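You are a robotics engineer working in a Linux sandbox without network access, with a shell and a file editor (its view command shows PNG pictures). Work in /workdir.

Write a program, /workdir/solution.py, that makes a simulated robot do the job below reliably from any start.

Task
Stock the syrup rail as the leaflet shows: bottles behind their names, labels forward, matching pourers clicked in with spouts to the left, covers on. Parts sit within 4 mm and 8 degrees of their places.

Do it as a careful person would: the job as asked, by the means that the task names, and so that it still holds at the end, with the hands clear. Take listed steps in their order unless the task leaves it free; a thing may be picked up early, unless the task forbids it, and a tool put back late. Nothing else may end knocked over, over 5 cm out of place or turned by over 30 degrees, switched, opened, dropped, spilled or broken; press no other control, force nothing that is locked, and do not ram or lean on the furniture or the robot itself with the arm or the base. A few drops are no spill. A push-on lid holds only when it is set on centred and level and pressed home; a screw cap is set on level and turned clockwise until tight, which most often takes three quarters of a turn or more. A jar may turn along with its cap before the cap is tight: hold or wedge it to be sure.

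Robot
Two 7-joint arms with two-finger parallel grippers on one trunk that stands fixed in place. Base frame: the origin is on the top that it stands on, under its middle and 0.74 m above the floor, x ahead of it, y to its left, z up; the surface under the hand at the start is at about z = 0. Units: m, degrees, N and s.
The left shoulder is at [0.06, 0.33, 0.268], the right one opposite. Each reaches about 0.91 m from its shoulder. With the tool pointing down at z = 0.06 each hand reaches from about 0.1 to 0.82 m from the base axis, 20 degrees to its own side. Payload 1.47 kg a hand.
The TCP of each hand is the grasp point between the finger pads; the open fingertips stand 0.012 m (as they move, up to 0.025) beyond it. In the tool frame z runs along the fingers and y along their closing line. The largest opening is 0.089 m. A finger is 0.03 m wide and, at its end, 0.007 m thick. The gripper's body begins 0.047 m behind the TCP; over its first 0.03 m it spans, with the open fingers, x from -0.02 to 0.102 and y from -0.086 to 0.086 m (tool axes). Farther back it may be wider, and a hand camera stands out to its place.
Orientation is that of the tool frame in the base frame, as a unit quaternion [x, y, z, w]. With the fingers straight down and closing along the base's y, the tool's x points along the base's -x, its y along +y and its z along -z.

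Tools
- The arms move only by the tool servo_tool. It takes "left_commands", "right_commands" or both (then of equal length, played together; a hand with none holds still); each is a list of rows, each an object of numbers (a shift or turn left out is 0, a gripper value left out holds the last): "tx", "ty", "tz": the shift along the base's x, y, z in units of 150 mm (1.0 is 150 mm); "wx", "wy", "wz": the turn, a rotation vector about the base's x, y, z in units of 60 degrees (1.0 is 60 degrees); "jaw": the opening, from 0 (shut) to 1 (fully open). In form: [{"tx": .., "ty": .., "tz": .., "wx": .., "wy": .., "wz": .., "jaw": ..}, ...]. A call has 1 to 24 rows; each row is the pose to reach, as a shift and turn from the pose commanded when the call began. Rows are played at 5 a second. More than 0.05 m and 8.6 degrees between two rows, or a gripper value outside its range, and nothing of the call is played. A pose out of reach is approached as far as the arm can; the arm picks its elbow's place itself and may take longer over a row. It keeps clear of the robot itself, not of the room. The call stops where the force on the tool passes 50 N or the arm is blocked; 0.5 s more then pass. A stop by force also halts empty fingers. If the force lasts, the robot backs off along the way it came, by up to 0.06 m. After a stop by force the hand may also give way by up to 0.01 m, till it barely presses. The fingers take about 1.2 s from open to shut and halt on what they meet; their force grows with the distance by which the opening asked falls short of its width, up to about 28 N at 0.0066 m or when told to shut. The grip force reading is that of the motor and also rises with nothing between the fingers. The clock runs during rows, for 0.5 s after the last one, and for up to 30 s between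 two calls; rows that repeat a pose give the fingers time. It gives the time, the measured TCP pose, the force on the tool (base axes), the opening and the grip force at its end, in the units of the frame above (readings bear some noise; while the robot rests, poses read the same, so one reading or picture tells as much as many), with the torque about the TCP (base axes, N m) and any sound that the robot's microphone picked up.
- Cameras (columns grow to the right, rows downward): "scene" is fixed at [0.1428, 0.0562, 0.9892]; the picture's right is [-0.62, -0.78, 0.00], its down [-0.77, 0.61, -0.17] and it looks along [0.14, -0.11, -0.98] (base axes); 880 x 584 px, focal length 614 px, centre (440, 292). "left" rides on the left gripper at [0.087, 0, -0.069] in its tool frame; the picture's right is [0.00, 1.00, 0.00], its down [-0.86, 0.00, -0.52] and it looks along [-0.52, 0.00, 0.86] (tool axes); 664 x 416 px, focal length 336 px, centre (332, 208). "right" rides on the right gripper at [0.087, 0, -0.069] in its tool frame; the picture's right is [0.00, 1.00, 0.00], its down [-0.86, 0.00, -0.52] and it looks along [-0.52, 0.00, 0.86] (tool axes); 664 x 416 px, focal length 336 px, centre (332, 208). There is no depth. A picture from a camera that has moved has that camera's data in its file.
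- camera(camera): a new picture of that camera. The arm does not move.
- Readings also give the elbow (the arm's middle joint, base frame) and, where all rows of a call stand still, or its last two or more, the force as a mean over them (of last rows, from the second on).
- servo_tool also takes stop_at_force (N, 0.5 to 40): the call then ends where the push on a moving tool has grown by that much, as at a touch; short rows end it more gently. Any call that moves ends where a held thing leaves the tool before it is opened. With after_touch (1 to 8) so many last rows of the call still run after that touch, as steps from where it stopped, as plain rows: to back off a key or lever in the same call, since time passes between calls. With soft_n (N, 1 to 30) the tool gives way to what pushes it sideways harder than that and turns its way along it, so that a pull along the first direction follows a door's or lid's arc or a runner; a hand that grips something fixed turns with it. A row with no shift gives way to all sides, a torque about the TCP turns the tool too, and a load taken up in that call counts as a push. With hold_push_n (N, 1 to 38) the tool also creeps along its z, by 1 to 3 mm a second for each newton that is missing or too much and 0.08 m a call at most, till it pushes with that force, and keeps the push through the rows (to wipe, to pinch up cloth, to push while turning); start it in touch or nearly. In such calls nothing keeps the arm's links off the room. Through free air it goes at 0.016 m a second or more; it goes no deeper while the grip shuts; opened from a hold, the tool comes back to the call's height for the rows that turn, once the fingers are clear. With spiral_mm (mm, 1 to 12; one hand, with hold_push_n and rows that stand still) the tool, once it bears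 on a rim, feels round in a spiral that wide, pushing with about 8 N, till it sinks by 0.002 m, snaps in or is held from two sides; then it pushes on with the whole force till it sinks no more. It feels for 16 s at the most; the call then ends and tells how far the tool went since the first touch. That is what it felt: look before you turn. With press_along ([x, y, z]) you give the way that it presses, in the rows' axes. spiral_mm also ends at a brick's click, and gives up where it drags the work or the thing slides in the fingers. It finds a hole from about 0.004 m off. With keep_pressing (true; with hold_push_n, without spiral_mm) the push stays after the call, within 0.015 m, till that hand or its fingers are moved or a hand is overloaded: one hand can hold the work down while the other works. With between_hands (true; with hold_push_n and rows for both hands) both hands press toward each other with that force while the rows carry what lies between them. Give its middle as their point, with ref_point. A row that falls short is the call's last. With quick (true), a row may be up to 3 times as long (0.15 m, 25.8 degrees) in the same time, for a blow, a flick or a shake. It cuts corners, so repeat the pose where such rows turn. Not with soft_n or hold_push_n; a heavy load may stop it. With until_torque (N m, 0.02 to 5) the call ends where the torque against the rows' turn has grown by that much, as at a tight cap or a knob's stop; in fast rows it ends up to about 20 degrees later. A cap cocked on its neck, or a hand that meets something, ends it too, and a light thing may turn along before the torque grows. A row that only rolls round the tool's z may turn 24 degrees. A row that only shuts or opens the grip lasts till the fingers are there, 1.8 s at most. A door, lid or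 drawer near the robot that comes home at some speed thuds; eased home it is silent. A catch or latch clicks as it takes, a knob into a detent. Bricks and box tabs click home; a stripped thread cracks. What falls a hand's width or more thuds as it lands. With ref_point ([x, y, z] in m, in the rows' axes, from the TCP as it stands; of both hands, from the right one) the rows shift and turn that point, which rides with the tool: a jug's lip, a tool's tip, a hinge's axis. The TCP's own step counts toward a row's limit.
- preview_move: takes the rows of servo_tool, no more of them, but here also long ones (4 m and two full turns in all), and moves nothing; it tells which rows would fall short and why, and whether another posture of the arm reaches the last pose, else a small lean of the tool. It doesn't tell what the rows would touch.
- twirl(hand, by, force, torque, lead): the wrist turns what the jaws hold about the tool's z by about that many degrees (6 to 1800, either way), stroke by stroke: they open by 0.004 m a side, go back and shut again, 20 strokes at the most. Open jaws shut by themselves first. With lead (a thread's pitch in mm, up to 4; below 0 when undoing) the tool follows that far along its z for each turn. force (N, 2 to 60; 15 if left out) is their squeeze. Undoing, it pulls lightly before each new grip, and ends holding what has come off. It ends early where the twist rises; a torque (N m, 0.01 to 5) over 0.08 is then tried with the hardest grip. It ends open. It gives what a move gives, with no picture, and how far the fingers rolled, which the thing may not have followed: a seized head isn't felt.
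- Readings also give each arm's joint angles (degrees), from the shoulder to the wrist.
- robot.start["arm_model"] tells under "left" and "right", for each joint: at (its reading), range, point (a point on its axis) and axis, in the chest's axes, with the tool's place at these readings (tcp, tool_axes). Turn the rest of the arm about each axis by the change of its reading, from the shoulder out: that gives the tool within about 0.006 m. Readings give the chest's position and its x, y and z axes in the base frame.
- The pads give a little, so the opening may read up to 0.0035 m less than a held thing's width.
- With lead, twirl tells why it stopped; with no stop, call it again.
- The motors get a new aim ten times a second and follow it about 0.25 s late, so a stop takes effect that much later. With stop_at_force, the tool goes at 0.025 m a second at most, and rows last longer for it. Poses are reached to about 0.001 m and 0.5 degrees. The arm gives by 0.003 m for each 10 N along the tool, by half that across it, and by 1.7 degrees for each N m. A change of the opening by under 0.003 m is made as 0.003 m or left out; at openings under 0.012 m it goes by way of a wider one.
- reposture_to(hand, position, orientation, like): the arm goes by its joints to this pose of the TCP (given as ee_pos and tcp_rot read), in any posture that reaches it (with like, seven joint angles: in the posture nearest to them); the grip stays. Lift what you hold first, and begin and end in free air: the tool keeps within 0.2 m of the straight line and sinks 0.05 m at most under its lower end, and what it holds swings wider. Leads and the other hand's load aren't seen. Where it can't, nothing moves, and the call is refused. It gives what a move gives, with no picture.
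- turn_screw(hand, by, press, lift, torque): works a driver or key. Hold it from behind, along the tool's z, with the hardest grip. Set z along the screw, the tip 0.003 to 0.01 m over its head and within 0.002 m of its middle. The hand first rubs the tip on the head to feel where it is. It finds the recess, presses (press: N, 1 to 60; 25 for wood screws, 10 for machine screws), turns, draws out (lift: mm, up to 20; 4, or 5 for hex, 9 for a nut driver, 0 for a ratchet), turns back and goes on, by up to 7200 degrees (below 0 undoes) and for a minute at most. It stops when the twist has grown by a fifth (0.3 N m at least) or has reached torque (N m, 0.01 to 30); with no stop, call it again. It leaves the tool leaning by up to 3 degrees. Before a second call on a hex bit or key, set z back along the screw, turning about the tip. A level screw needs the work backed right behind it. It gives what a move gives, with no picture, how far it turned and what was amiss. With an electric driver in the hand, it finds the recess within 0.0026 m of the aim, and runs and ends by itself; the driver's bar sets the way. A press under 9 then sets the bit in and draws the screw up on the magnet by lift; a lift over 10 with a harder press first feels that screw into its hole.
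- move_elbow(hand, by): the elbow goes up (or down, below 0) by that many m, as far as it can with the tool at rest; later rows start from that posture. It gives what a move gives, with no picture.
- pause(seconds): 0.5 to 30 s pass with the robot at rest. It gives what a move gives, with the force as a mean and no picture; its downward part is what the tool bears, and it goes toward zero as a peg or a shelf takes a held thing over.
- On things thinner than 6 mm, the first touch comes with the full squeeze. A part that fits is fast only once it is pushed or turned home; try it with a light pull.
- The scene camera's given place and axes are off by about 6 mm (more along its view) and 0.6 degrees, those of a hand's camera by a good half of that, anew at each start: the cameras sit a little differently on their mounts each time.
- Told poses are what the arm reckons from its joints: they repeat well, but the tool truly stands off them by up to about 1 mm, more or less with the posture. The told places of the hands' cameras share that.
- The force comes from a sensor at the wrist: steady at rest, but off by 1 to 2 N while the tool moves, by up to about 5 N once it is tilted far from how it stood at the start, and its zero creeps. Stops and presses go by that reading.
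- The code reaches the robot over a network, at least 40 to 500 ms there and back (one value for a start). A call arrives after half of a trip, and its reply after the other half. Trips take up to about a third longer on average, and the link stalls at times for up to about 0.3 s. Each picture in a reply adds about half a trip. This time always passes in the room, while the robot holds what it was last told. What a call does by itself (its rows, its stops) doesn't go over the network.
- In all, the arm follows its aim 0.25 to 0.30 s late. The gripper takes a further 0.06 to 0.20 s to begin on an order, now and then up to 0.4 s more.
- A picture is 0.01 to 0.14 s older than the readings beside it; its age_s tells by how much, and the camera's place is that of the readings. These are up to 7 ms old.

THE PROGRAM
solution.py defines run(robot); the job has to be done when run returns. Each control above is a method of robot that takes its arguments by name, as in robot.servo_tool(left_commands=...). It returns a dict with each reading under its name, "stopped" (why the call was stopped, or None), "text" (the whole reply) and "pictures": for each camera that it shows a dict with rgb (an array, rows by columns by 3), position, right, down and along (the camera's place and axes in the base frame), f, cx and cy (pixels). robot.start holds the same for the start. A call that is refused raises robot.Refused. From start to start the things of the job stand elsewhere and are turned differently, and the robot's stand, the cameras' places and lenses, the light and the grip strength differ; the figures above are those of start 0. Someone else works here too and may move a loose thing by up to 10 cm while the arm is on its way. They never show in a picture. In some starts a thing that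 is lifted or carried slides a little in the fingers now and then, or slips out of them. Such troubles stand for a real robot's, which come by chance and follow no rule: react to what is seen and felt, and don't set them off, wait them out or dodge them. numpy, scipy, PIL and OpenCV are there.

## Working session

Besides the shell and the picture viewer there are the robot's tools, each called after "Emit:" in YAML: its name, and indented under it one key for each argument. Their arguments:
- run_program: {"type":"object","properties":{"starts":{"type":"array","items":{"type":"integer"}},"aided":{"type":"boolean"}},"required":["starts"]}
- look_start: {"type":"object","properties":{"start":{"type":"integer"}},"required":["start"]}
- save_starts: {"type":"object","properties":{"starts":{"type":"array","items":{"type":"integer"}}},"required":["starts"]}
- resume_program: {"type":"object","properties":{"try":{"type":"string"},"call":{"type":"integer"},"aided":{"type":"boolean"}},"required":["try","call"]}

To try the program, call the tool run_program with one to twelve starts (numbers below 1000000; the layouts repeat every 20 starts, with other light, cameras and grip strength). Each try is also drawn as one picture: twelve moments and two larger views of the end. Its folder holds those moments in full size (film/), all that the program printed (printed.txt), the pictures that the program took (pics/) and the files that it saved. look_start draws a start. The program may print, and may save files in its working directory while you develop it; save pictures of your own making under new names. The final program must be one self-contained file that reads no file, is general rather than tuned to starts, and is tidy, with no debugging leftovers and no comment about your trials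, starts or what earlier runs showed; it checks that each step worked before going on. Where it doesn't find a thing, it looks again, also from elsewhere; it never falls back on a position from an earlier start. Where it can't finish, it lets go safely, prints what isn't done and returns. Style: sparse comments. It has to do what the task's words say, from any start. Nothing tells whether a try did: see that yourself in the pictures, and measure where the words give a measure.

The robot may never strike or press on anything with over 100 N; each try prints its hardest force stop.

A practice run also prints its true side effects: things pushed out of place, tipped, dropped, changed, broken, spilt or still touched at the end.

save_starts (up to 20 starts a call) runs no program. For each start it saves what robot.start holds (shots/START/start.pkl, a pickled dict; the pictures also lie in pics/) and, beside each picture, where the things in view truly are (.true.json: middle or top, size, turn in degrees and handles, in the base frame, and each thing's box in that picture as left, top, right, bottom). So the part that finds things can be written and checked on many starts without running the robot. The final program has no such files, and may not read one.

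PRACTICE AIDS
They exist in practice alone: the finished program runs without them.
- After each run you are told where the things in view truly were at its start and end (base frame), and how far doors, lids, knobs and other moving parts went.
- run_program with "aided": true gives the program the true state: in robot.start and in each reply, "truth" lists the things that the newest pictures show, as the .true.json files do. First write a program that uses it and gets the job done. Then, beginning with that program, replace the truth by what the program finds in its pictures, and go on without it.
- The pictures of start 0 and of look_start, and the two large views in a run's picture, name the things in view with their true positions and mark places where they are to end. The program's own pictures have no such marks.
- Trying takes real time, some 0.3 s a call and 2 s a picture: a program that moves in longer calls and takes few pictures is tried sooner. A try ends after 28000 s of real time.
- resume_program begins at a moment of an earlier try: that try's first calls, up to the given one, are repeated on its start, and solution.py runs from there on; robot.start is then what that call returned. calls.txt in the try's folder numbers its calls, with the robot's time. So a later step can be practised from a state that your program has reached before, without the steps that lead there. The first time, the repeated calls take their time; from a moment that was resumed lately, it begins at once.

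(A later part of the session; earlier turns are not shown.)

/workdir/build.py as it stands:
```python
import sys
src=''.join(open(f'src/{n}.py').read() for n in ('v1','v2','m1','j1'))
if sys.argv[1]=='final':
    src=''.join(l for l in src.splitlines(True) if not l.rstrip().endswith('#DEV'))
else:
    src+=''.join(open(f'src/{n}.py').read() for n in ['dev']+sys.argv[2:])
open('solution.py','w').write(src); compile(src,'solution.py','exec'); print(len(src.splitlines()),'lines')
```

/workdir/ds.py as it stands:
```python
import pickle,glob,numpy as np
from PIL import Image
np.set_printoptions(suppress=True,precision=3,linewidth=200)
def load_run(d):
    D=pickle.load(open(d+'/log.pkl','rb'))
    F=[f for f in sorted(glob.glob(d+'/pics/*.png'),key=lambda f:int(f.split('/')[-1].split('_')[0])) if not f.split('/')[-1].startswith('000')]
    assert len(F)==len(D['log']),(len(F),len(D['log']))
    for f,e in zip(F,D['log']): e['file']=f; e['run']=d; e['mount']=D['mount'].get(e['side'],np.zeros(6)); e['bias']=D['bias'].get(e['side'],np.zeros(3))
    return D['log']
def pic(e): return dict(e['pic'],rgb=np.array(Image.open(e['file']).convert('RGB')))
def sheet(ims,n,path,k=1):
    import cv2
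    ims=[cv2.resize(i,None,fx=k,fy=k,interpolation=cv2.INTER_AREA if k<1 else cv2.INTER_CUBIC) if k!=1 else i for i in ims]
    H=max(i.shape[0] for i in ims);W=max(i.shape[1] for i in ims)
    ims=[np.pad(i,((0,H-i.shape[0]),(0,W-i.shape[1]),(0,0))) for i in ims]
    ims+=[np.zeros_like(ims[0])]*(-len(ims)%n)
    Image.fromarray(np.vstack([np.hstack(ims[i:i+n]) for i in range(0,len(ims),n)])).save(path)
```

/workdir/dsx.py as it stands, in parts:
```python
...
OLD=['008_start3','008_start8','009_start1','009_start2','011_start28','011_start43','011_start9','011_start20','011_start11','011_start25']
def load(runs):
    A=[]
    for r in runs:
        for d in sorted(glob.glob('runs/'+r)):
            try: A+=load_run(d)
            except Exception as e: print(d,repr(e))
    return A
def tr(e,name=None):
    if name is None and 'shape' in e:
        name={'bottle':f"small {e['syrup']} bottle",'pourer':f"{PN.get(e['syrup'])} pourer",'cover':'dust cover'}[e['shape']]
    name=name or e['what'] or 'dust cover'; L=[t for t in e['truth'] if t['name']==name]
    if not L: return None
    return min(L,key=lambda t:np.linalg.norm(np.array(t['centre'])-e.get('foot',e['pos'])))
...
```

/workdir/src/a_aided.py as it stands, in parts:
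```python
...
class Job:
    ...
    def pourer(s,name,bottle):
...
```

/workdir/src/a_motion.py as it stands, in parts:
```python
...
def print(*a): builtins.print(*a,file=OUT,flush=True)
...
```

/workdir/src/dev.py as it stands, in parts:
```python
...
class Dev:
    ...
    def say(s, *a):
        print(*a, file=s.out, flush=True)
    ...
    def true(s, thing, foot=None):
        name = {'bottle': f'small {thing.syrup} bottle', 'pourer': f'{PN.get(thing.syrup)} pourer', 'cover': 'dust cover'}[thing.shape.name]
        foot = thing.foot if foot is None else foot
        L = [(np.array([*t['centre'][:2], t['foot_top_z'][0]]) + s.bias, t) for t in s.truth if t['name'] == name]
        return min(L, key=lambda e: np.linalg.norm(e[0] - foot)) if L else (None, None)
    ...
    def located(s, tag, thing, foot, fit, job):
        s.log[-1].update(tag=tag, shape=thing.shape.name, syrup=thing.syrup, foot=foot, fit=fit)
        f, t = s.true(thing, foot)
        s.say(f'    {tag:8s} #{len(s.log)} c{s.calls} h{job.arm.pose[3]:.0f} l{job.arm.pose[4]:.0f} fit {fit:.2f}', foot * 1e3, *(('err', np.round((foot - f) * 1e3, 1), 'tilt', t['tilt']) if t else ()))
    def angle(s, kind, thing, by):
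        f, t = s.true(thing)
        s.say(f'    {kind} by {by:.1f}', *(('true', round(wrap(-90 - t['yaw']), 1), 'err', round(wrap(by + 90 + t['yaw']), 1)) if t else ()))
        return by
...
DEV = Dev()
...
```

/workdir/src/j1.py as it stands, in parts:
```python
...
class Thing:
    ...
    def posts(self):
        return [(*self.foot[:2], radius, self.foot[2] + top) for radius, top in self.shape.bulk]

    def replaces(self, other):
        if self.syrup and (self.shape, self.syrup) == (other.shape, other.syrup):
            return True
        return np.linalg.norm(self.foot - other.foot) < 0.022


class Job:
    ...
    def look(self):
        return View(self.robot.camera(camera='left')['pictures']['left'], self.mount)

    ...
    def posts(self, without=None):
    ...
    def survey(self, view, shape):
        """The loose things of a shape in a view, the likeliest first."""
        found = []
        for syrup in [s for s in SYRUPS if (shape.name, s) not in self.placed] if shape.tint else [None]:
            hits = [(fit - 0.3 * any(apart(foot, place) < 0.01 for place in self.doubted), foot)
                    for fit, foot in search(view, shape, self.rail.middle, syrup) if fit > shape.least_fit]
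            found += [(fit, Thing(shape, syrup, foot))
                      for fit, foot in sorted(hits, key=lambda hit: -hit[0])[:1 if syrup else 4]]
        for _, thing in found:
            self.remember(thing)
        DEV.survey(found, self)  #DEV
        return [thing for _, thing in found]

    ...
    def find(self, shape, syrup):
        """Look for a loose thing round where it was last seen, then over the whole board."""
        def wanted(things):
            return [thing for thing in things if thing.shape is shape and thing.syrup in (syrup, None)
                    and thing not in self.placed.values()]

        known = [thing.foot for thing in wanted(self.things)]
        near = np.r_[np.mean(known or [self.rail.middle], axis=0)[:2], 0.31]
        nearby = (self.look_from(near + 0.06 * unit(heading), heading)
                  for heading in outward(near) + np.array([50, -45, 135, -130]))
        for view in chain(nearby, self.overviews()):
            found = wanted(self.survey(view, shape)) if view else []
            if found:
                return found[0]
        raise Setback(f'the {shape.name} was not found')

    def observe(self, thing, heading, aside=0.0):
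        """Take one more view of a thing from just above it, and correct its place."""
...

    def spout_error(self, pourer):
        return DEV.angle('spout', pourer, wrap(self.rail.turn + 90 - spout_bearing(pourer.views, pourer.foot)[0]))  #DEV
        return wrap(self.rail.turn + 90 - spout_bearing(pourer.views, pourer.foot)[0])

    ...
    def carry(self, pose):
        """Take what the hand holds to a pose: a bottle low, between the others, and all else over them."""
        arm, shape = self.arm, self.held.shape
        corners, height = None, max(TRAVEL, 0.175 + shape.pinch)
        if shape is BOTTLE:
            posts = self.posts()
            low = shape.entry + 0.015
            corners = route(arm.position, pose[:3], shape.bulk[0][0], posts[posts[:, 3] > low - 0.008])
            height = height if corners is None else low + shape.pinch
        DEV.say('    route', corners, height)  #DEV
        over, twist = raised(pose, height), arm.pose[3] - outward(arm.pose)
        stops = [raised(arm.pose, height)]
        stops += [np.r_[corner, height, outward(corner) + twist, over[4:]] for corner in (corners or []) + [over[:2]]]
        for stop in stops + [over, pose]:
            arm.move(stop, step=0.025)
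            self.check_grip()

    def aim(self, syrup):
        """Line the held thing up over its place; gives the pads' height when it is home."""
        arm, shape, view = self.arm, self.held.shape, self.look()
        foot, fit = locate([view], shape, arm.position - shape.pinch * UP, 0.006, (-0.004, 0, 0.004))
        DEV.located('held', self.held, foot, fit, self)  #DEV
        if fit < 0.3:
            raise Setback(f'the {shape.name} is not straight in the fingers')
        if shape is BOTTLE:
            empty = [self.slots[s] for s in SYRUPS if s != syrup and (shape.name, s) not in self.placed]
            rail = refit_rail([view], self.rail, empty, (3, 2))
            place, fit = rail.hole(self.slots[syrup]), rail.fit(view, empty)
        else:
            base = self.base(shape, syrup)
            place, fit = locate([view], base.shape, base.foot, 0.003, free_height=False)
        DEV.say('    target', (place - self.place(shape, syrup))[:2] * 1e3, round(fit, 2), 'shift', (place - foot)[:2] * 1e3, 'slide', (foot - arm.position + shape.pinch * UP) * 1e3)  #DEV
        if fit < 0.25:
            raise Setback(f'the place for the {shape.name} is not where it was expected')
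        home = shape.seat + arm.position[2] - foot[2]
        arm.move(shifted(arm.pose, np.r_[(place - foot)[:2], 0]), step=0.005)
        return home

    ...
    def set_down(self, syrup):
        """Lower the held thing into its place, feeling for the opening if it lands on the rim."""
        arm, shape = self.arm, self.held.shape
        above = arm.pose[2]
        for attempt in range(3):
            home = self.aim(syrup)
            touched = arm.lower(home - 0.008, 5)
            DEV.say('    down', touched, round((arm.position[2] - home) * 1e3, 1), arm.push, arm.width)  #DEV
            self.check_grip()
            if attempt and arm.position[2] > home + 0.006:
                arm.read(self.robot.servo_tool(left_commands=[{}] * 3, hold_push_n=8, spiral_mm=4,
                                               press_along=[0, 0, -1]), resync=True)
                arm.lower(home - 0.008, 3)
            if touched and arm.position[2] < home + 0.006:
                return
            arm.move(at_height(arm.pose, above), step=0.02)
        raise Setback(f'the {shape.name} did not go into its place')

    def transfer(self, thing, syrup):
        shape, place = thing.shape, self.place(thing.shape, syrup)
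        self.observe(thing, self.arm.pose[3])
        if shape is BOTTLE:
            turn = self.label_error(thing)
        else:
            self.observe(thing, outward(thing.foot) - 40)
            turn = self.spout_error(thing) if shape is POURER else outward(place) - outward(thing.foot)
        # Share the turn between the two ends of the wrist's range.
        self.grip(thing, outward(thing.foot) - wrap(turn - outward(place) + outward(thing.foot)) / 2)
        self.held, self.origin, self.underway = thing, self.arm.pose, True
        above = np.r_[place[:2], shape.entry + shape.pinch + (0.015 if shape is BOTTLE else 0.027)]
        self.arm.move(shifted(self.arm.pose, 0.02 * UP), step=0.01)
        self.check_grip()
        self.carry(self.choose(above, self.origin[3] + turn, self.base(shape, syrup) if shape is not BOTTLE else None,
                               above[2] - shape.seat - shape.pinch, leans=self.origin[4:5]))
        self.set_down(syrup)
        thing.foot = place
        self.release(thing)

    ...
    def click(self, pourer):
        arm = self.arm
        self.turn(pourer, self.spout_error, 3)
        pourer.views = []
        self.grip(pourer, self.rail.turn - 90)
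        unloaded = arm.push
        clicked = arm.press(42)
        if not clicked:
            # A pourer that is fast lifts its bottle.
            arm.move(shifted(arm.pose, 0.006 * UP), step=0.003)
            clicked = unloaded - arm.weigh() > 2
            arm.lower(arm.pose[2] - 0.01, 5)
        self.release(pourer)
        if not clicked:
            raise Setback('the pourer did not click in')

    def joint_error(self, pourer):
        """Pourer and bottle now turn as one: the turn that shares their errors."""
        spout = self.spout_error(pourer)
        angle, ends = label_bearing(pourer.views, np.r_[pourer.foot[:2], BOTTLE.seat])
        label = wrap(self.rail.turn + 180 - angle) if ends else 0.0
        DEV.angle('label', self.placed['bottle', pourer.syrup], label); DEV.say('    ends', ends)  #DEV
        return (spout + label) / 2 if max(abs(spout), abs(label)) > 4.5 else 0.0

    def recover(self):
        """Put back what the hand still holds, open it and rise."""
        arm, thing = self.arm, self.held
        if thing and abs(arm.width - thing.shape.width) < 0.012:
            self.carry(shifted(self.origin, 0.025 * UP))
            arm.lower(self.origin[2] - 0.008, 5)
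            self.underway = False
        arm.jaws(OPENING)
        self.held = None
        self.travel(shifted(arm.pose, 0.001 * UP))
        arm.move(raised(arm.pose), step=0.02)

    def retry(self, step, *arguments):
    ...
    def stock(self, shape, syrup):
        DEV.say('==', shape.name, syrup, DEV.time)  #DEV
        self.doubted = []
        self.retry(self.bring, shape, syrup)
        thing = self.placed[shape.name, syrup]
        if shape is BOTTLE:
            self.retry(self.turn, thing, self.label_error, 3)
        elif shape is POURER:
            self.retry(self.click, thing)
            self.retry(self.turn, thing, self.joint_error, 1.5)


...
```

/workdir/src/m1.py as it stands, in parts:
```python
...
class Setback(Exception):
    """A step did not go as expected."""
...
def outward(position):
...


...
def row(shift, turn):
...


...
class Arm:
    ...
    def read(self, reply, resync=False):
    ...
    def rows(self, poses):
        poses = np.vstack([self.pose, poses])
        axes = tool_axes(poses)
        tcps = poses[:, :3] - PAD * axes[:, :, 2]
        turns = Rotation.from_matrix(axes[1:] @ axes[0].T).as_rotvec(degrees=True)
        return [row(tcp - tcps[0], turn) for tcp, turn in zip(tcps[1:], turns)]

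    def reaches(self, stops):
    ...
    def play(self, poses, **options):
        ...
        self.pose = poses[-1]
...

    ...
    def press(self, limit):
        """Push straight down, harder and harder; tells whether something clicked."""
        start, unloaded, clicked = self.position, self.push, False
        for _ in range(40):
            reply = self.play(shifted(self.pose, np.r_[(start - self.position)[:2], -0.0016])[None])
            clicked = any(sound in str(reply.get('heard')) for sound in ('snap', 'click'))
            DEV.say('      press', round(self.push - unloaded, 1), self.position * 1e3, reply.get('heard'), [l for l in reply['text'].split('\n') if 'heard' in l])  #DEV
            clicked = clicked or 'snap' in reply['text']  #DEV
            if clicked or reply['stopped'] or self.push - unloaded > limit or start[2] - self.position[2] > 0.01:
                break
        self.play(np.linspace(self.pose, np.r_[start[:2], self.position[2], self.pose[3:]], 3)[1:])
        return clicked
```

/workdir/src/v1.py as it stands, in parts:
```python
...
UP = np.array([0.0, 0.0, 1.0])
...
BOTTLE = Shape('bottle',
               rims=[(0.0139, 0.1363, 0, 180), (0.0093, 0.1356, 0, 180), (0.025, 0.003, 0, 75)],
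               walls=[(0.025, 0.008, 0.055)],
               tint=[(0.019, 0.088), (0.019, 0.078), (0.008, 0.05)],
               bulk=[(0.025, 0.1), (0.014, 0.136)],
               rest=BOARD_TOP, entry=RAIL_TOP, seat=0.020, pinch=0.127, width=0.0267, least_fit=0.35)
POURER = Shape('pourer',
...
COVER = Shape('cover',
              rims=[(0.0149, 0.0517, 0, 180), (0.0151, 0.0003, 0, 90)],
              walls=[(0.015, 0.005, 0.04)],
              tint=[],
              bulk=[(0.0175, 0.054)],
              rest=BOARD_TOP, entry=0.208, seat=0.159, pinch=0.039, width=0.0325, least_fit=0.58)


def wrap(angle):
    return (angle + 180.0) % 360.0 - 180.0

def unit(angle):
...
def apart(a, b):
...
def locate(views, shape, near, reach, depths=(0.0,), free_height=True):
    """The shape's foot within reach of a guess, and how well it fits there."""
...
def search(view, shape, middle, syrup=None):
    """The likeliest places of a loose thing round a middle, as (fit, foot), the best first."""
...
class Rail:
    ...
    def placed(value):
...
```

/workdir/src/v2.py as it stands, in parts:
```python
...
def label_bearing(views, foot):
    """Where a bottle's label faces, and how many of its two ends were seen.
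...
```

```bash
cd /workdir && grep -nE "press|label|spout|ends|SETBACK|==|observe|around" runs/014_start3/log.txt | cut -c1-150 | sed -n 1,125p
```

```text
6:== bottle honey 32.2
8:    observe  #6 c24 h-21 l0 fit 0.82 [ 203.703 -146.807   12.099] err [0.4 0.1 0.1] tilt 0
9:    observe  #7 c27 h-154 l0 fit 0.77 [ 203.638 -146.911   11.966] err [ 0.3  0.  -0. ] tilt 0
10:    label by -39.5 true -40.0 err 0.5
12:    around   #8 c31 h-41 l0 fit 0.81 [ 203.333 -146.939   12.281] err [-0.  -0.   0.3] tilt 0
18:    observe  #10 c45 h-125 l0 fit 0.56 [350.388   0.06   19.859] err [ 0.  -0.  -0.1] tilt 0
19:    observe  #11 c48 h-200 l0 fit 0.61 [350.168  -0.369  20.401] err [-0.2 -0.5  0.4] tilt 0
20:    label by -2.5 true -2.0 err -0.5
21:== bottle grenadine 85.2
23:    observe  #13 c55 h-27 l0 fit 0.81 [ 194.426 -231.684   11.994] err [ 0.1  0.2 -0. ] tilt 0
25:    observe  #14 c62 h-95 l0 fit 0.73 [ 194.52  -231.694   12.158] err [0.2 0.2 0.2] tilt 0
26:    observe  #15 c68 h75 l0 fit 0.81 [ 194.538 -231.826   12.346] err [0.2 0.1 0.3] tilt 0
27:    label by 49.5 true 49.0 err 0.5
29:    around   #16 c75 h-90 l0 fit 0.72 [ 194.638 -231.803   12.343] err [0.3 0.1 0.3] tilt 0
35:    observe  #18 c89 h-125 l0 fit 0.55 [350.763 -70.187  20.183] err [ 0.4 -0.3  0.2] tilt 0
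36:    observe  #19 c92 h-205 l0 fit 0.61 [350.54  -70.414  20.287] err [ 0.2 -0.5  0.3] tilt 0
37:    label by -1.5 true -1.0 err -0.5
38:== bottle mint 155.2
40:    observe  #21 c99 h-109 l0 fit 0.70 [200.224  40.248  12.204] err [-0.1  0.2  0.2] tilt 0
41:    observe  #22 c102 h-32 l0 fit 0.80 [200.172  40.179  12.402] err [-0.2  0.1  0.4] tilt 0
42:    label by -104.5 true -104.0 err -0.5
44:    around   #23 c106 h-9 l0 fit 0.67 [200.453  40.011  12.396] err [ 0.1 -0.1  0.4] tilt 0
50:    observe  #25 c122 h-125 l0 fit 0.57 [ 351.04  -140.251   20.243] err [0.7 0.7 0.2] tilt 0
51:    observe  #26 c125 h-205 l0 fit 0.56 [ 350.823 -140.409   20.253] err [0.5 0.5 0.3] tilt 0
52:    label by -0.5 true 0.0 err -0.5
53:== bottle violet 201.9
55:    observe  #28 c132 h-115 l0 fit 0.82 [201.297 -62.769  12.29 ] err [-0.   0.1  0.3] tilt 0
56:    observe  #29 c135 h23 l0 fit 0.78 [201.341 -62.878  12.319] err [-0.   0.   0.3] tilt 0
57:    label by 51.5 true 50.0 err 1.5
59:    around   #30 c139 h-92 l0 fit 0.75 [201.296 -62.794  12.319] err [-0.   0.1  0.3] tilt 0
65:    observe  #32 c154 h-125 l0 fit 0.57 [ 350.723 -210.269   20.174] err [0.4 0.6 0.2] tilt 0
66:    observe  #33 c157 h-205 l0 fit 0.67 [ 350.493 -210.477   20.313] err [0.1 0.4 0.3] tilt 0
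67:    label by -2.5 true -2.0 err -0.5
68:== pourer honey 251.0
70:    observe  #35 c164 h-82 l0 fit 0.26 [341.677   4.611   6.212] err [  17.3 -125.5   -9.8] tilt 0
71:SETBACK the pourer is not where it was expected
73:    observe  #38 c174 h2 l0 fit 0.90 [324.729 130.24   16.988] err [0.4 0.2 1. ] tilt 0
74:    observe  #39 c177 h-77 l0 fit 0.90 [324.278 130.194  16.039] err [-0.1  0.1  0. ] tilt 0
75:    spout by -68.6 true -70.0 err 1.4
77:    around   #40 c181 h-9 l0 fit 0.79 [324.284 130.18   16.041] err [-0.1  0.1  0. ] tilt 0
91:SETBACK the pourer did not go into its place
94:    observe  #46 c220 h13 l0 fit 0.90 [323.936 130.117  16.524] err [0.6 0.  0.5] tilt 0
95:    observe  #47 c223 h-77 l0 fit 0.91 [323.656 130.037  15.981] err [ 0.3 -0.1 -0. ] tilt 0
96:    spout by -68.7 true -70.0 err 1.3
98:    around   #48 c227 h-9 l0 fit 0.79 [323.435 130.036  15.983] err [ 0.1 -0.1 -0. ] tilt 0
108:    observe  #51 c248 h-125 l0 fit 0.93 [350.965  -1.98  140.587] err [-0.4 -1.1  1.6] tilt 0
109:    observe  #52 c251 h-200 l0 fit 0.87 [351.556  -1.129 139.056] err [ 0.2 -0.2  0.1] tilt 0
110:    spout by -2.3 true -2.0 err -0.3
112:    around   #53 c255 h-90 l0 fit 0.78 [351.566  -0.958 139.058] err [ 0.2 -0.   0.1] tilt 0
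113:      press 4.6 [352.283  -1.617 174.5  ] None []
114:      press 6.3 [352.283  -1.717 174.4  ] None []
115:      press 9.7 [352.1    -1.634 174.2  ] None []
116:      press 11.8 [352.1    -1.268 174.2  ] None []
117:      press 15.9 [352.2    -1.268 174.1  ] None []
118:      press 18.2 [352.283  -1.685 174.   ] None []
119:      press 20.6 [351.883  -1.285 173.3  ] snap ['heard: snap']
120:    observe  #54 c269 h-125 l0 fit 0.92 [351.082  -2.044 139.772] err [-0.3 -1.1  1.8] tilt 0
121:    observe  #55 c272 h-200 l0 fit 0.87 [351.61   -1.21  138.298] err [ 0.3 -0.3  0.3] tilt 0
122:    spout by -2.4 true -1.0 err -1.4
123:    label by -14.0 true -14.0 err -0.0
124:    ends 2
126:    around   #56 c276 h-109 l0 fit 0.83 [351.778  -1.293 138.299] err [ 0.4 -0.4  0.3] tilt 0
127:    observe  #57 c283 h-125 l0 fit 0.92 [351.211  -1.859 139.45 ] err [-0.1 -0.9  1.5] tilt 0
128:    observe  #58 c286 h-200 l0 fit 0.87 [351.534  -1.241 138.198] err [ 0.2 -0.3  0.2] tilt 0
129:    spout by 5.2 true 7.0 err -1.8
130:    label by -5.5 true -6.0 err 0.5
131:    ends 2
132:== pourer grenadine 494.0
134:    observe  #60 c293 h-89 l0 fit 0.91 [266.507 129.895  15.961] err [ 0.2 -0.2 -0. ] tilt 0
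135:    observe  #61 c296 h-84 l0 fit 0.92 [266.351 130.189  15.919] err [ 0.   0.1 -0.1] tilt 0
136:    spout by 161.4 true 160.0 err 1.4
138:    around   #62 c300 h-140 l0 fit 0.85 [266.612 130.086  15.918] err [ 0.3 -0.  -0.1] tilt 0
152:SETBACK the pourer did not go into its place
155:    observe  #68 c341 h6 l0 fit 0.93 [266.352 129.618  16.344] err [ 0.  -0.5  0.3] tilt 0
156:    observe  #69 c344 h-84 l0 fit 0.92 [266.282 129.595  16.174] err [-0.1 -0.5  0.2] tilt 0
157:    spout by 159.9 true 159.0 err 0.9
159:    around   #70 c348 h-144 l0 fit 0.84 [266.147 129.434  16.173] err [-0.2 -0.7  0.2] tilt 0
169:    observe  #73 c370 h-125 l0 fit 0.88 [351.112 -72.445 140.551] err [-0.2 -0.5  1.6] tilt 0
170:    observe  #74 c373 h-205 l0 fit 0.84 [351.591 -71.789 139.322] err [0.2 0.1 0.3] tilt 0
171:    spout by -17.2 true -17.0 err -0.2
173:    around   #75 c377 h-114 l0 fit 0.84 [351.569 -71.674 139.323] err [0.2 0.2 0.3] tilt 0
174:    observe  #76 c384 h-125 l0 fit 0.87 [351.596 -72.767 140.825] err [ 0.3 -0.9  1.8] tilt 0
175:    observe  #77 c387 h-205 l0 fit 0.85 [352.093 -71.715 138.533] err [ 0.7  0.2 -0.5] tilt 0
176:    spout by -0.5 true 0.0 err -0.5
178:    around   #78 c391 h-90 l0 fit 0.82 [351.557 -71.097 138.534] err [ 0.2  0.8 -0.5] tilt 0
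179:      press 1.9 [352.032 -71.666 173.8  ] None []
180:      press 6.0 [352.232 -72.066 173.7  ] None []
181:      press 7.2 [352.066 -72.1   173.6  ] None []
182:      press 10.6 [352.249 -72.117 173.5  ] None []
183:      press 13.3 [352.083 -72.151 173.4  ] None []
184:      press 14.3 [352.1   -71.868 173.4  ] None []
185:      press 17.4 [352.2   -72.068 173.2  ] None []
186:      press 19.2 [352.217 -72.085 173.2  ] None []
187:      press 21.0 [351.934 -71.602 172.6  ] snap ['heard: snap']
188:    observe  #79 c407 h-125 l0 fit 0.86 [351.299 -71.808 139.347] err [-0.  -0.9  1.3] tilt 0
189:    observe  #80 c410 h-205 l0 fit 0.84 [351.971 -70.849 137.357] err [ 0.6  0.1 -0.6] tilt 0
190:    spout by -2.3 true -2.0 err -0.3
191:    label by -10.0 true -10.0 err -0.0
192:    ends 2
194:    around   #81 c414 h-114 l0 fit 0.85 [351.974 -70.496 137.358] err [ 0.6  0.4 -0.6] tilt 0
195:    observe  #82 c421 h-125 l0 fit 0.86 [351.554 -71.146 139.466] err [ 0.2 -0.2  1.5] tilt 0
196:    observe  #83 c424 h-205 l0 fit 0.83 [351.869 -70.641 138.467] err [0.5 0.3 0.5] tilt 0
197:    spout by 3.6 true 4.0 err -0.4
198:    label by -3.5 true -4.0 err 0.5
199:    ends 2
200:== pourer mint 761.9
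202:    observe  #85 c431 h-77 l0 fit 0.91 [382.486 130.003  16.292] err [ 0.1 -0.1  0.3] tilt 0
203:    observe  #86 c434 h-72 l0 fit 0.91 [382.448 129.976  16.404] err [ 0.1 -0.1  0.4] tilt 0
204:    spout by 60.4 true 60.0 err 0.4
206:    around   #87 c438 h-75 l0 fit 0.84 [382.201 129.683  16.403] err [-0.1 -0.4  0.4] tilt 0
220:SETBACK the pourer did not go into its place
223:    observe  #93 c477 h18 l0 fit 0.94 [381.979 130.601  15.882] err [-0.4  0.5 -0.1] tilt 0
224:    observe  #94 c480 h-72 l0 fit 0.90 [381.99  130.627  15.977] err [-0.4  0.5 -0. ] tilt 0
225:    spout by 60.7 true 60.0 err 0.7
227:    around   #95 c484 h-75 l0 fit 0.87 [381.898 130.585  15.978] err [-0.4  0.5 -0. ] tilt 0
241:SETBACK the pourer did not go into its place
244:    observe  #101 c523 h18 l0 fit 0.93 [382.965 131.613  16.33 ] err [-0.4  0.5  0.3] tilt 0
245:    observe  #102 c526 h-72 l0 fit 0.91 [382.866 131.508  15.966] err [-0.5  0.4 -0. ] tilt 0
246:    spout by 60.6 true 60.0 err 0.6
248:    around   #103 c530 h-75 l0 fit 0.84 [382.972 131.515  15.967] err [-0.4  0.4 -0. ] tilt 0
262:SETBACK the pourer did not go into its place
265:    observe  #109 c569 h18 l0 fit 0.94 [383.101 132.484  16.295] err [-0.2  0.4  0.3] tilt 0
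266:    observe  #110 c572 h-71 l0 fit 0.90 [383.006 132.43   16.051] err [-0.3  0.3  0.1] tilt 0
267:    spout by 60.8 true 61.0 err -0.2
269:    around   #111 c576 h-75 l0 fit 0.85 [382.983 132.407  16.051] err [-0.4  0.3  0.1] tilt 0
```

```bash
cd /workdir && grep survey runs/014_start3/log.txt | head -14; sed -n 24p runs/014_start3/log.txt; cat > t.py <<'EOF'
from dsx import *
A=load(['014_start3'])
sheet([pic(A[i])['rgb'] for i in (33,36,19,4)],2,'v/a.png')
EOF
python3 t.py
```

```text
  survey ['honey 0.37 e21', 'grenadine 0.60 e0', 'violet 0.63 e0']
  survey ['honey 0.80 e1', 'grenadine 0.81 e0', 'mint 0.85 e0', 'violet 0.79 e0']
  survey [' 0.90 e0', ' 0.89 e0', ' 0.80 e1', ' 0.78 e1']
  survey ['honey 0.72 e0', 'grenadine 0.67 e0', 'mint 0.57 e0', 'violet 0.36 e13']
  survey ['grenadine 0.82 e1', 'mint 0.52 e1', 'violet 0.58 e1']
  survey ['mint 0.69 e1', 'violet 0.80 e0']
  survey ['violet 0.76 e0']
  survey ['honey 0.77 e125', 'grenadine 0.88 e0', 'mint 0.89 e0', 'violet 0.88 e0']
  survey ['honey 0.78 e0', 'grenadine 0.83 e0', 'mint 0.85 e0', 'violet 0.70 e0']
  survey ['honey 0.79 e1', 'grenadine 0.86 e0', 'mint 0.94 e0', 'violet 0.84 e1']
  survey ['grenadine 0.83 e0', 'mint 0.88 e1', 'violet 0.84 e0']
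  survey ['grenadine 0.90 e0', 'mint 0.92 e0', 'violet 0.87 e1']
  survey ['mint 0.85 e0', 'violet 0.86 e1']
  survey ['mint 0.91 e1', 'violet 0.80 e1']
    choose [  0.194  -0.232   0.188 -95.328   0.      0.   ] wish -160 room 14 [np.float64(-195.3280247442592), np.float64(-210.3280247442592)]
```

View /workdir/v/a.png

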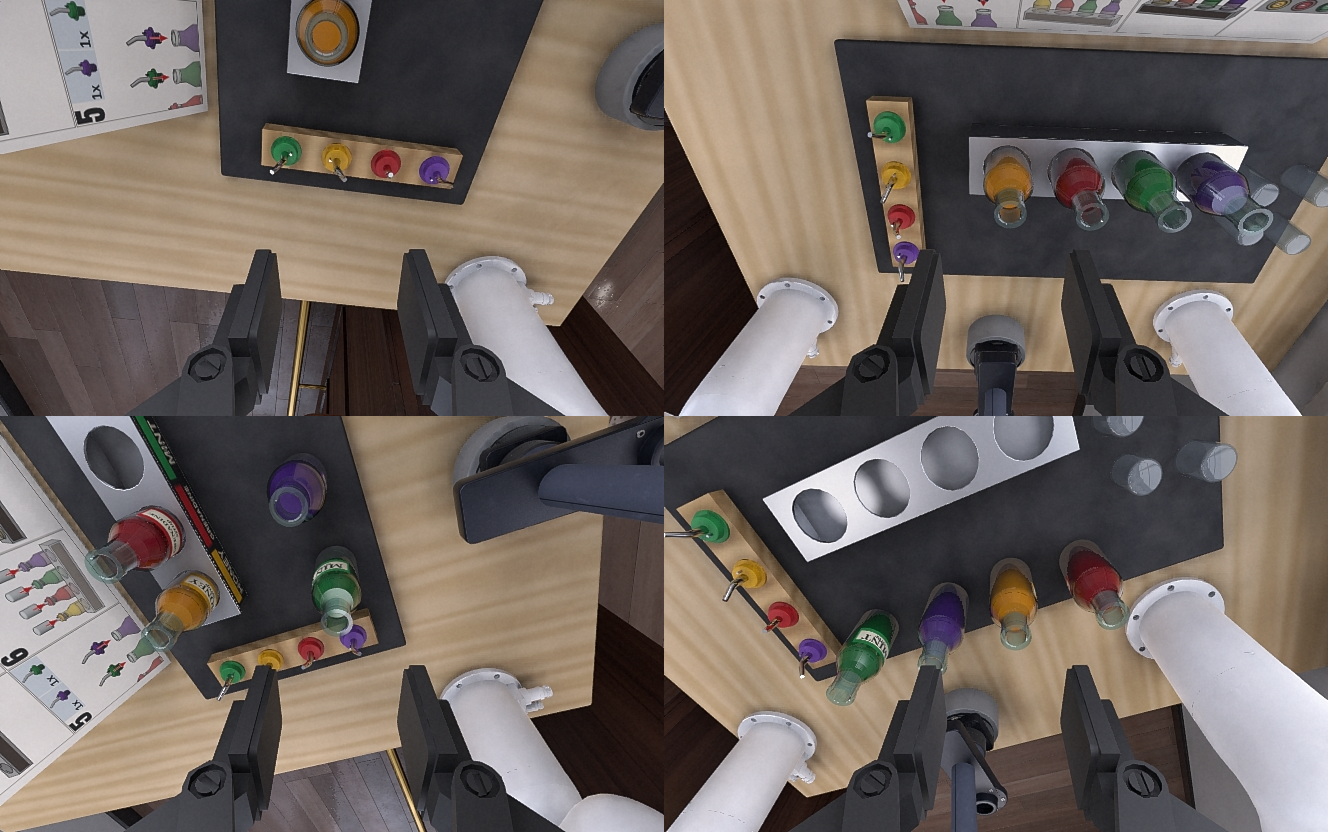

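```bash
cd /workdir && cat > ed.py <<'EOF'
def sub(path,*pairs):
    s=open(path).read()
    for a,b in zip(pairs[::2],pairs[1::2]):
        assert s.count(a)==1,(s.count(a),a)
        s=s.replace(a,b)
    open(path,'w').write(s)
def cut(path,a,b,new):
    s=open(path).read(); i=s.index(a); j=s.index(b,i+1)
    open(path,'w').write(s[:i]+new+s[j:])
EOF
python3 - <<'EOF'
import sys; sys.path.insert(0,'/workdir')
from ed import *
import os; os.chdir('/workdir')
sub('src/v1.py',"width=0.0267, least_fit=0.35)","width=0.0267, least_fit=0.43)",
"width=0.0325, least_fit=0.58)\n","""width=0.0325, least_fit=0.58)
SQUEEZED_COVER = COVER._replace(walls=[], rims=[(0.0169, 0.0003, 0, 30), (0.0165, 0.0003, 30, 60),
                                                (0.0156, 0.0003, 60, 90), (0.0142, 0.0517, 60, 150)])
""")
sub('src/m1.py',"""        turns = Rotation.from_matrix(axes[1:] @ axes[0].T).as_rotvec(degrees=True)
        return [row(tcp - tcps[0], turn) for tcp, turn in zip(tcps[1:], turns)]
""","""        turns = Rotation.from_matrix(axes @ axes[0].T).as_rotvec(degrees=True)
        for before, turn in zip(turns, turns[1:]):
            if np.linalg.norm(turn - before) > 180:
                turn *= 1 - 360 / np.linalg.norm(turn)
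        return [row(tcp - tcps[0], turn) for tcp, turn in zip(tcps[1:], turns[1:])]
""",
"""            clicked = any(sound in str(reply.get('heard')) for sound in ('snap', 'click'))
            DEV.say('      press', round(self.push - unloaded, 1), self.position * 1e3, reply.get('heard'), [l for l in reply['text'].split('\\n') if 'heard' in l])  #DEV
            clicked = clicked or 'snap' in reply['text']  #DEV
""","""            clicked = any(sound in str(reply.get('heard')) for sound in ('snap', 'click'))
""",
"""        self.play(np.linspace(self.pose, np.r_[start""","""        DEV.say('    press', _, round(self.push - unloaded, 1), (self.position - start) * 1e3, reply.get('heard'))  #DEV
        self.play(np.linspace(self.pose, np.r_[start""","-0.0016]","-0.002]")
sub('src/j1.py',"""    def replaces(self""","""    def hides(self, point, eye):
        line = np.linspace(point, eye, 60)
        return any(np.any((apart(line, self.foot) < radius) & (line[:, 2] < top)) for _, _, radius, top in self.posts())

    def replaces(self""",
"""                    for fit, foot in search(view, shape, self.rail.middle, syrup) if fit > shape.least_fit]
""","""                    for fit, foot in search(view, shape, self.rail.middle, syrup) if fit > shape.least_fit
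                    and not any(thing.hides(foot + 0.03 * UP, view.position) for thing in self.placed.values())]
""",
"near + 0.06 * unit(heading)","near + 0.03 * unit(heading)","[50, -45, 135, -130]","[-45, 50, 135, -130]",
"            self.observe(thing, outward(thing.foot) - 40)","            self.observe(thing, outward(thing.foot) + (40 if self.arm.pose[3] < outward(thing.foot) else -40))")
cut('src/j1.py',"    def aim(self","        if shape is BOTTLE:\n            empty",'''    def aim(self, syrup, share):
        """Line the held thing up over its place; gives the pads' height when it is home.

        One view cannot tell a slide down the pads from one toward the camera: share is how much counts as the latter.
        """
        arm, shape, view = self.arm, self.held.shape, self.look()
        foot, fit = locate([view], SQUEEZED_COVER if shape is COVER else shape, arm.position - shape.pinch * UP,
                           0.007, free_height=False)
        DEV.located('held', self.held, foot, fit, self)  #DEV
        if fit < 0.25:
            raise Setback(f'the {shape.name} is not straight in the fingers')
        ray, side = foot + 0.7 * shape.pinch * UP - view.position, unit(arm.pose[3])
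        foot = foot - ray * (1 - share) * max((foot - arm.position) @ side - 0.001, 0) / (ray @ side)
        DEV.inhand(self, foot)  #DEV
''')
cut('src/j1.py',"        for attempt in range(3):\n            home","            touched =","""        for share in (0, 1, 0.5):
            home = self.aim(syrup, share)
""")
sub('src/j1.py',"if attempt and arm.position[2] > home + 0.006:","if share == 0.5 and arm.position[2] > home + 0.006:",
", 'shift', (place - foot)[:2] * 1e3, 'slide', (foot - arm.position + shape.pinch * UP) * 1e3)",", 'shift', (place - foot)[:2] * 1e3)",
"        self.turn(pourer, self.spout_error, 3)\n","        self.turn(pourer, lambda thing: self.spout_error(thing) - self.bottle_error(thing), 3)\n",
"""            self.retry(self.turn, thing, self.joint_error, 1.5)""","""            # Once clicked in, the pourer turns its bottle along.
            self.retry(self.turn, thing, lambda thing: (self.spout_error(thing) + self.bottle_error(thing)) / 2, 3)""")
cut('src/j1.py',"    def joint_error","    def recover","")
sub('src/j1.py',"    def spout_error(self, pourer):\n",'''    def bottle_error(self, pourer):
        """The label's error, as the views of the pourer on that bottle show it."""
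        angle, ends = label_bearing(pourer.views, np.r_[pourer.foot[:2], BOTTLE.seat])
        DEV.angle(f'label{ends}', self.placed['bottle', pourer.syrup], wrap(self.rail.turn + 180 - angle))  #DEV
        return wrap(self.rail.turn + 180 - angle) if ends else 0.0

    def spout_error(self, pourer):
''')
sub('src/dev.py',"    def angle(s","""    def inhand(s, job, foot):
        f, t = s.true(job.held, foot); a = job.arm; A = np.array([unit(a.pose[3]), unit(a.pose[3] + 90), UP]); e = a.position - job.held.shape.pinch * UP
        s.say('    slide est', A @ (foot - e) * 1e3, *(('true', A @ (f - e) * 1e3, 'tilt', t['tilt']) if t else ()))
    def angle(s""")
EOF
python3 build.py dev; cat > t.py <<'EOF'
from dsx import *
A=load(OLD); R=[]
for e in [e for e in A if e['tag']=='c_held' and e['width']>.02]:
    t=tr(e); v=view(e); f=foot(e,t)
    for dz in (0,.003):
        g,fit=locate([v],SQUEEZED_COVER,f+dz*UP,.007,free_height=False); R.append(np.r_[((g-f)@e['axes'])[:2]*1e3,fit])
R=np.array(R); print(R[::2].mean(0),R[::2].std(0),R[::2].min(0),R[1::2].mean(0),R[1::2].std(0),R[1::2].min(0))
EOF
python3 t.py
```

```text
1058 lines
[0.04  0.167 0.835] [0.47  0.443 0.056] [-0.733 -1.052  0.698] [1.71  0.164 0.604] [0.428 0.435 0.07 ] [ 0.957 -0.909  0.497]
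```

Emit:
run_program:
  starts: [3,8,9,4]
  aided: true

```text
start 3: the program ran to its end; ended at 954 s after 575 calls; force stops 0; side effects: none; picture: runs/015_start3/film.png
truly, at the start (base frame, m): small honey bottle middle [0.203, -0.147, 0.08], turned -50.0 degrees; dust cover middle [0.26, -0.365, 0.039], turned -90.0 degrees; small grenadine bottle middle [0.194, -0.232, 0.08], turned -139.0 degrees; dust cover middle [0.272, -0.301, 0.039], turned -90.0 degrees; small mint bottle middle [0.2, 0.04, 0.08], turned 14.0 degrees; dust cover middle [0.33, -0.365, 0.039], turned -90.0 degrees; small violet bottle middle [0.201, -0.063, 0.08], turned -140.0 degrees; dust cover middle [0.327, -0.293, 0.039], turned 36.0 degrees; yellow pourer middle [0.324, 0.13, 0.051], turned -20.0 degrees; red pourer middle [0.266, 0.13, 0.051], turned 110.0 degrees; green pourer middle [0.382, 0.13, 0.051], turned -150.0 degrees; purple pourer middle [0.208, 0.13, 0.051], turned 40.0 degrees; syrup leaflet middle [0.575, -0.105, 0.133], turned -90.0 degrees; syrup rail middle [0.35, -0.105, 0.037], turned -90.0 degrees; black prep board middle [0.305, -0.105, 0.006], turned -90.0 degrees; pourer block middle [0.295, 0.13, 0.023], turned -90.0 degrees
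truly, at the end (base frame, m): small honey bottle middle [0.351, -0.001, 0.088], turned -91.0 degrees; dust cover middle [0.26, -0.365, 0.039], turned -90.0 degrees; small grenadine bottle middle [0.349, -0.071, 0.088], turned -88.0 degrees; dust cover middle [0.27, -0.3, 0.039], turned -87.0 degrees; small mint bottle middle [0.351, -0.141, 0.088], turned -89.0 degrees; dust cover middle [0.33, -0.365, 0.039], turned -90.0 degrees; small violet bottle middle [0.349, -0.21, 0.088], turned -89.0 degrees; dust cover middle [0.351, -0.001, 0.186], turned 58.0 degrees; yellow pourer middle [0.351, -0.001, 0.173], turned -91.0 degrees; red pourer middle [0.349, -0.071, 0.173], turned -89.0 degrees; green pourer middle [0.351, -0.141, 0.173], turned -89.0 degrees; purple pourer middle [0.349, -0.21, 0.173], turned -87.0 degrees; syrup rail middle [0.35, -0.105, 0.037], turned -90.0 degrees; black prep board middle [0.305, -0.105, 0.006], turned -90.0 degrees; syrup leaflet middle [0.575, -0.105, 0.133], turned -90.0 degrees
Stopped because the cover did not go into its place. Not done: honey cover, grenadine cover, mint cover, violet cover

start 8: the program ran to its end; ended at 778 s after 565 calls; force stops 0; side effects: none; picture: runs/015_start8/film.png
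truly, at the start (base frame, m): small honey bottle middle [0.203, -0.147, 0.08], turned -50.0 degrees; dust cover middle [0.26, -0.365, 0.039], turned -90.0 degrees; small grenadine bottle middle [0.192, -0.235, 0.08], turned 142.0 degrees; dust cover middle [0.272, -0.301, 0.039], turned -90.0 degrees; small mint bottle middle [0.211, 0.02, 0.08], turned -75.0 degrees; dust cover middle [0.33, -0.365, 0.039], turned -90.0 degrees; small violet bottle middle [0.201, -0.063, 0.08], turned -140.0 degrees; dust cover middle [0.356, -0.305, 0.039], turned 163.0 degrees; yellow pourer middle [0.324, 0.13, 0.051], turned -20.0 degrees; red pourer middle [0.266, 0.13, 0.051], turned 110.0 degrees; green pourer middle [0.382, 0.13, 0.051], turned -150.0 degrees; purple pourer middle [0.208, 0.13, 0.051], turned 40.0 degrees; syrup leaflet middle [0.575, -0.105, 0.133], turned -90.0 degrees; syrup rail middle [0.35, -0.105, 0.037], turned -90.0 degrees; pourer block middle [0.295, 0.13, 0.023], turned -90.0 degrees; black prep board middle [0.305, -0.105, 0.006], turned -90.0 degrees
truly, at the end (base frame, m): dust cover middle [0.26, -0.365, 0.039], turned -90.0 degrees; small grenadine bottle middle [0.35, -0.071, 0.088], turned -89.0 degrees; dust cover middle [0.272, -0.3, 0.039], turned -86.0 degrees; small mint bottle middle [0.349, -0.139, 0.088], turned -89.0 degrees; dust cover middle [0.33, -0.365, 0.039], turned -90.0 degrees; small violet bottle middle [0.351, -0.21, 0.088], turned -91.0 degrees; red pourer middle [0.35, -0.071, 0.173], turned -91.0 degrees; green pourer middle [0.349, -0.139, 0.173], turned -92.0 degrees; purple pourer middle [0.351, -0.21, 0.173], turned -93.0 degrees; syrup rail middle [0.35, -0.105, 0.037], turned -90.0 degrees; black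 prep board middle [0.305, -0.105, 0.006], turned -90.0 degrees; syrup leaflet middle [0.575, -0.105, 0.133], turned -90.0 degrees
Stopped because the cover did not go into its place. Not done: honey cover, grenadine cover, mint cover, violet cover

start 9: the program ran to its end; ended at 870 s after 620 calls; force stops 0; side effects: none; picture: runs/015_start9/film.png
truly, at the start (base frame, m): small honey bottle middle [0.203, -0.147, 0.08], turned -50.0 degrees; dust cover middle [0.26, -0.365, 0.039], turned -90.0 degrees; small grenadine bottle middle [0.222, -0.233, 0.08], turned -177.0 degrees; dust cover middle [0.272, -0.301, 0.039], turned -90.0 degrees; small mint bottle middle [0.211, 0.02, 0.08], turned -75.0 degrees; dust cover middle [0.33, -0.365, 0.039], turned -90.0 degrees; small violet bottle middle [0.201, -0.063, 0.08], turned -140.0 degrees; dust cover middle [0.342, -0.301, 0.039], turned -90.0 degrees; yellow pourer middle [0.324, 0.13, 0.051], turned -20.0 degrees; red pourer middle [0.266, 0.13, 0.051], turned 110.0 degrees; green pourer middle [0.382, 0.13, 0.051], turned -150.0 degrees; purple pourer middle [0.208, 0.13, 0.051], turned 40.0 degrees; pourer block middle [0.295, 0.13, 0.023], turned -90.0 degrees; syrup rail middle [0.35, -0.105, 0.037], turned -90.0 degrees; syrup leaflet middle [0.575, -0.105, 0.133], turned -90.0 degrees; black prep board middle [0.305, -0.105, 0.006], turned -90.0 degrees
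truly, at the end (base frame, m): small honey bottle middle [0.35, 0.0, 0.088], turned -90.0 degrees; dust cover middle [0.26, -0.365, 0.039], turned -90.0 degrees; small grenadine bottle middle [0.35, -0.069, 0.088], turned -90.0 degrees; dust cover middle [0.266, -0.302, 0.039], turned -87.0 degrees; small mint bottle middle [0.35, -0.14, 0.088], turned -92.0 degrees; dust cover middle [0.33, -0.365, 0.039], turned -90.0 degrees; small violet bottle middle [0.349, -0.209, 0.088], turned -92.0 degrees; dust cover middle [0.349, 0.0, 0.186], turned -65.0 degrees; yellow pourer middle [0.35, 0.0, 0.173], turned -92.0 degrees; red pourer middle [0.35, -0.069, 0.173], turned -93.0 degrees; green pourer middle [0.35, -0.14, 0.173], turned -93.0 degrees; purple pourer middle [0.349, -0.209, 0.173], turned -92.0 degrees; syrup rail middle [0.35, -0.105, 0.037], turned -90.0 degrees; black prep board middle [0.305, -0.105, 0.006], turned -90.0 degrees; syrup leaflet middle [0.575, -0.105, 0.133], turned -90.0 degrees
Stopped because the cover did not go into its place. Not done: honey cover, grenadine cover, mint cover, violet cover

start 4: the program ran to its end; ended at 850 s after 578 calls; force stops 0; side effects: none; picture: runs/015_start4/film.png
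truly, at the start (base frame, m): small honey bottle middle [0.253, -0.147, 0.08], turned -50.0 degrees; dust cover middle [0.31, -0.365, 0.039], turned -90.0 degrees; small grenadine bottle middle [0.261, -0.23, 0.08], turned -115.0 degrees; dust cover middle [0.322, -0.301, 0.039], turned -90.0 degrees; small mint bottle middle [0.261, 0.02, 0.08], turned -75.0 degrees; dust cover middle [0.38, -0.365, 0.039], turned -90.0 degrees; small violet bottle middle [0.251, -0.063, 0.08], turned -140.0 degrees; dust cover middle [0.392, -0.301, 0.039], turned -90.0 degrees; yellow pourer middle [0.374, 0.13, 0.051], turned -20.0 degrees; red pourer middle [0.316, 0.13, 0.051], turned 110.0 degrees; green pourer middle [0.432, 0.13, 0.051], turned -150.0 degrees; purple pourer middle [0.258, 0.13, 0.051], turned 40.0 degrees; pourer block middle [0.345, 0.13, 0.023], turned -90.0 degrees; syrup rail middle [0.4, -0.105, 0.037], turned -90.0 degrees; black prep board middle [0.355, -0.105, 0.006], turned -90.0 degrees; syrup leaflet middle [0.625, -0.105, 0.133], turned -90.0 degrees
truly, at the end (base frame, m): small honey bottle middle [0.4, 0.0, 0.088], turned -92.0 degrees; dust cover middle [0.31, -0.365, 0.039], turned -90.0 degrees; small grenadine bottle middle [0.4, -0.071, 0.088], turned -89.0 degrees; dust cover middle [0.321, -0.298, 0.039], turned -83.0 degrees; small mint bottle middle [0.399, -0.139, 0.088], turned -91.0 degrees; dust cover middle [0.38, -0.365, 0.039], turned -90.0 degrees; small violet bottle middle [0.4, -0.21, 0.088], turned -89.0 degrees; dust cover middle [0.4, 0.001, 0.186], turned -69.0 degrees; yellow pourer middle [0.4, 0.0, 0.173], turned -89.0 degrees; red pourer middle [0.4, -0.071, 0.173], turned -91.0 degrees; green pourer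 middle [0.399, -0.139, 0.173], turned -89.0 degrees; purple pourer middle [0.4, -0.21, 0.173], turned -90.0 degrees; syrup rail middle [0.4, -0.105, 0.037], turned -90.0 degrees; black prep board middle [0.355, -0.105, 0.006], turned -90.0 degrees; syrup leaflet middle [0.625, -0.105, 0.133], turned -90.0 degrees
Stopped because the cover did not go into its place. Not done: honey cover, grenadine cover, mint cover, violet cover
```

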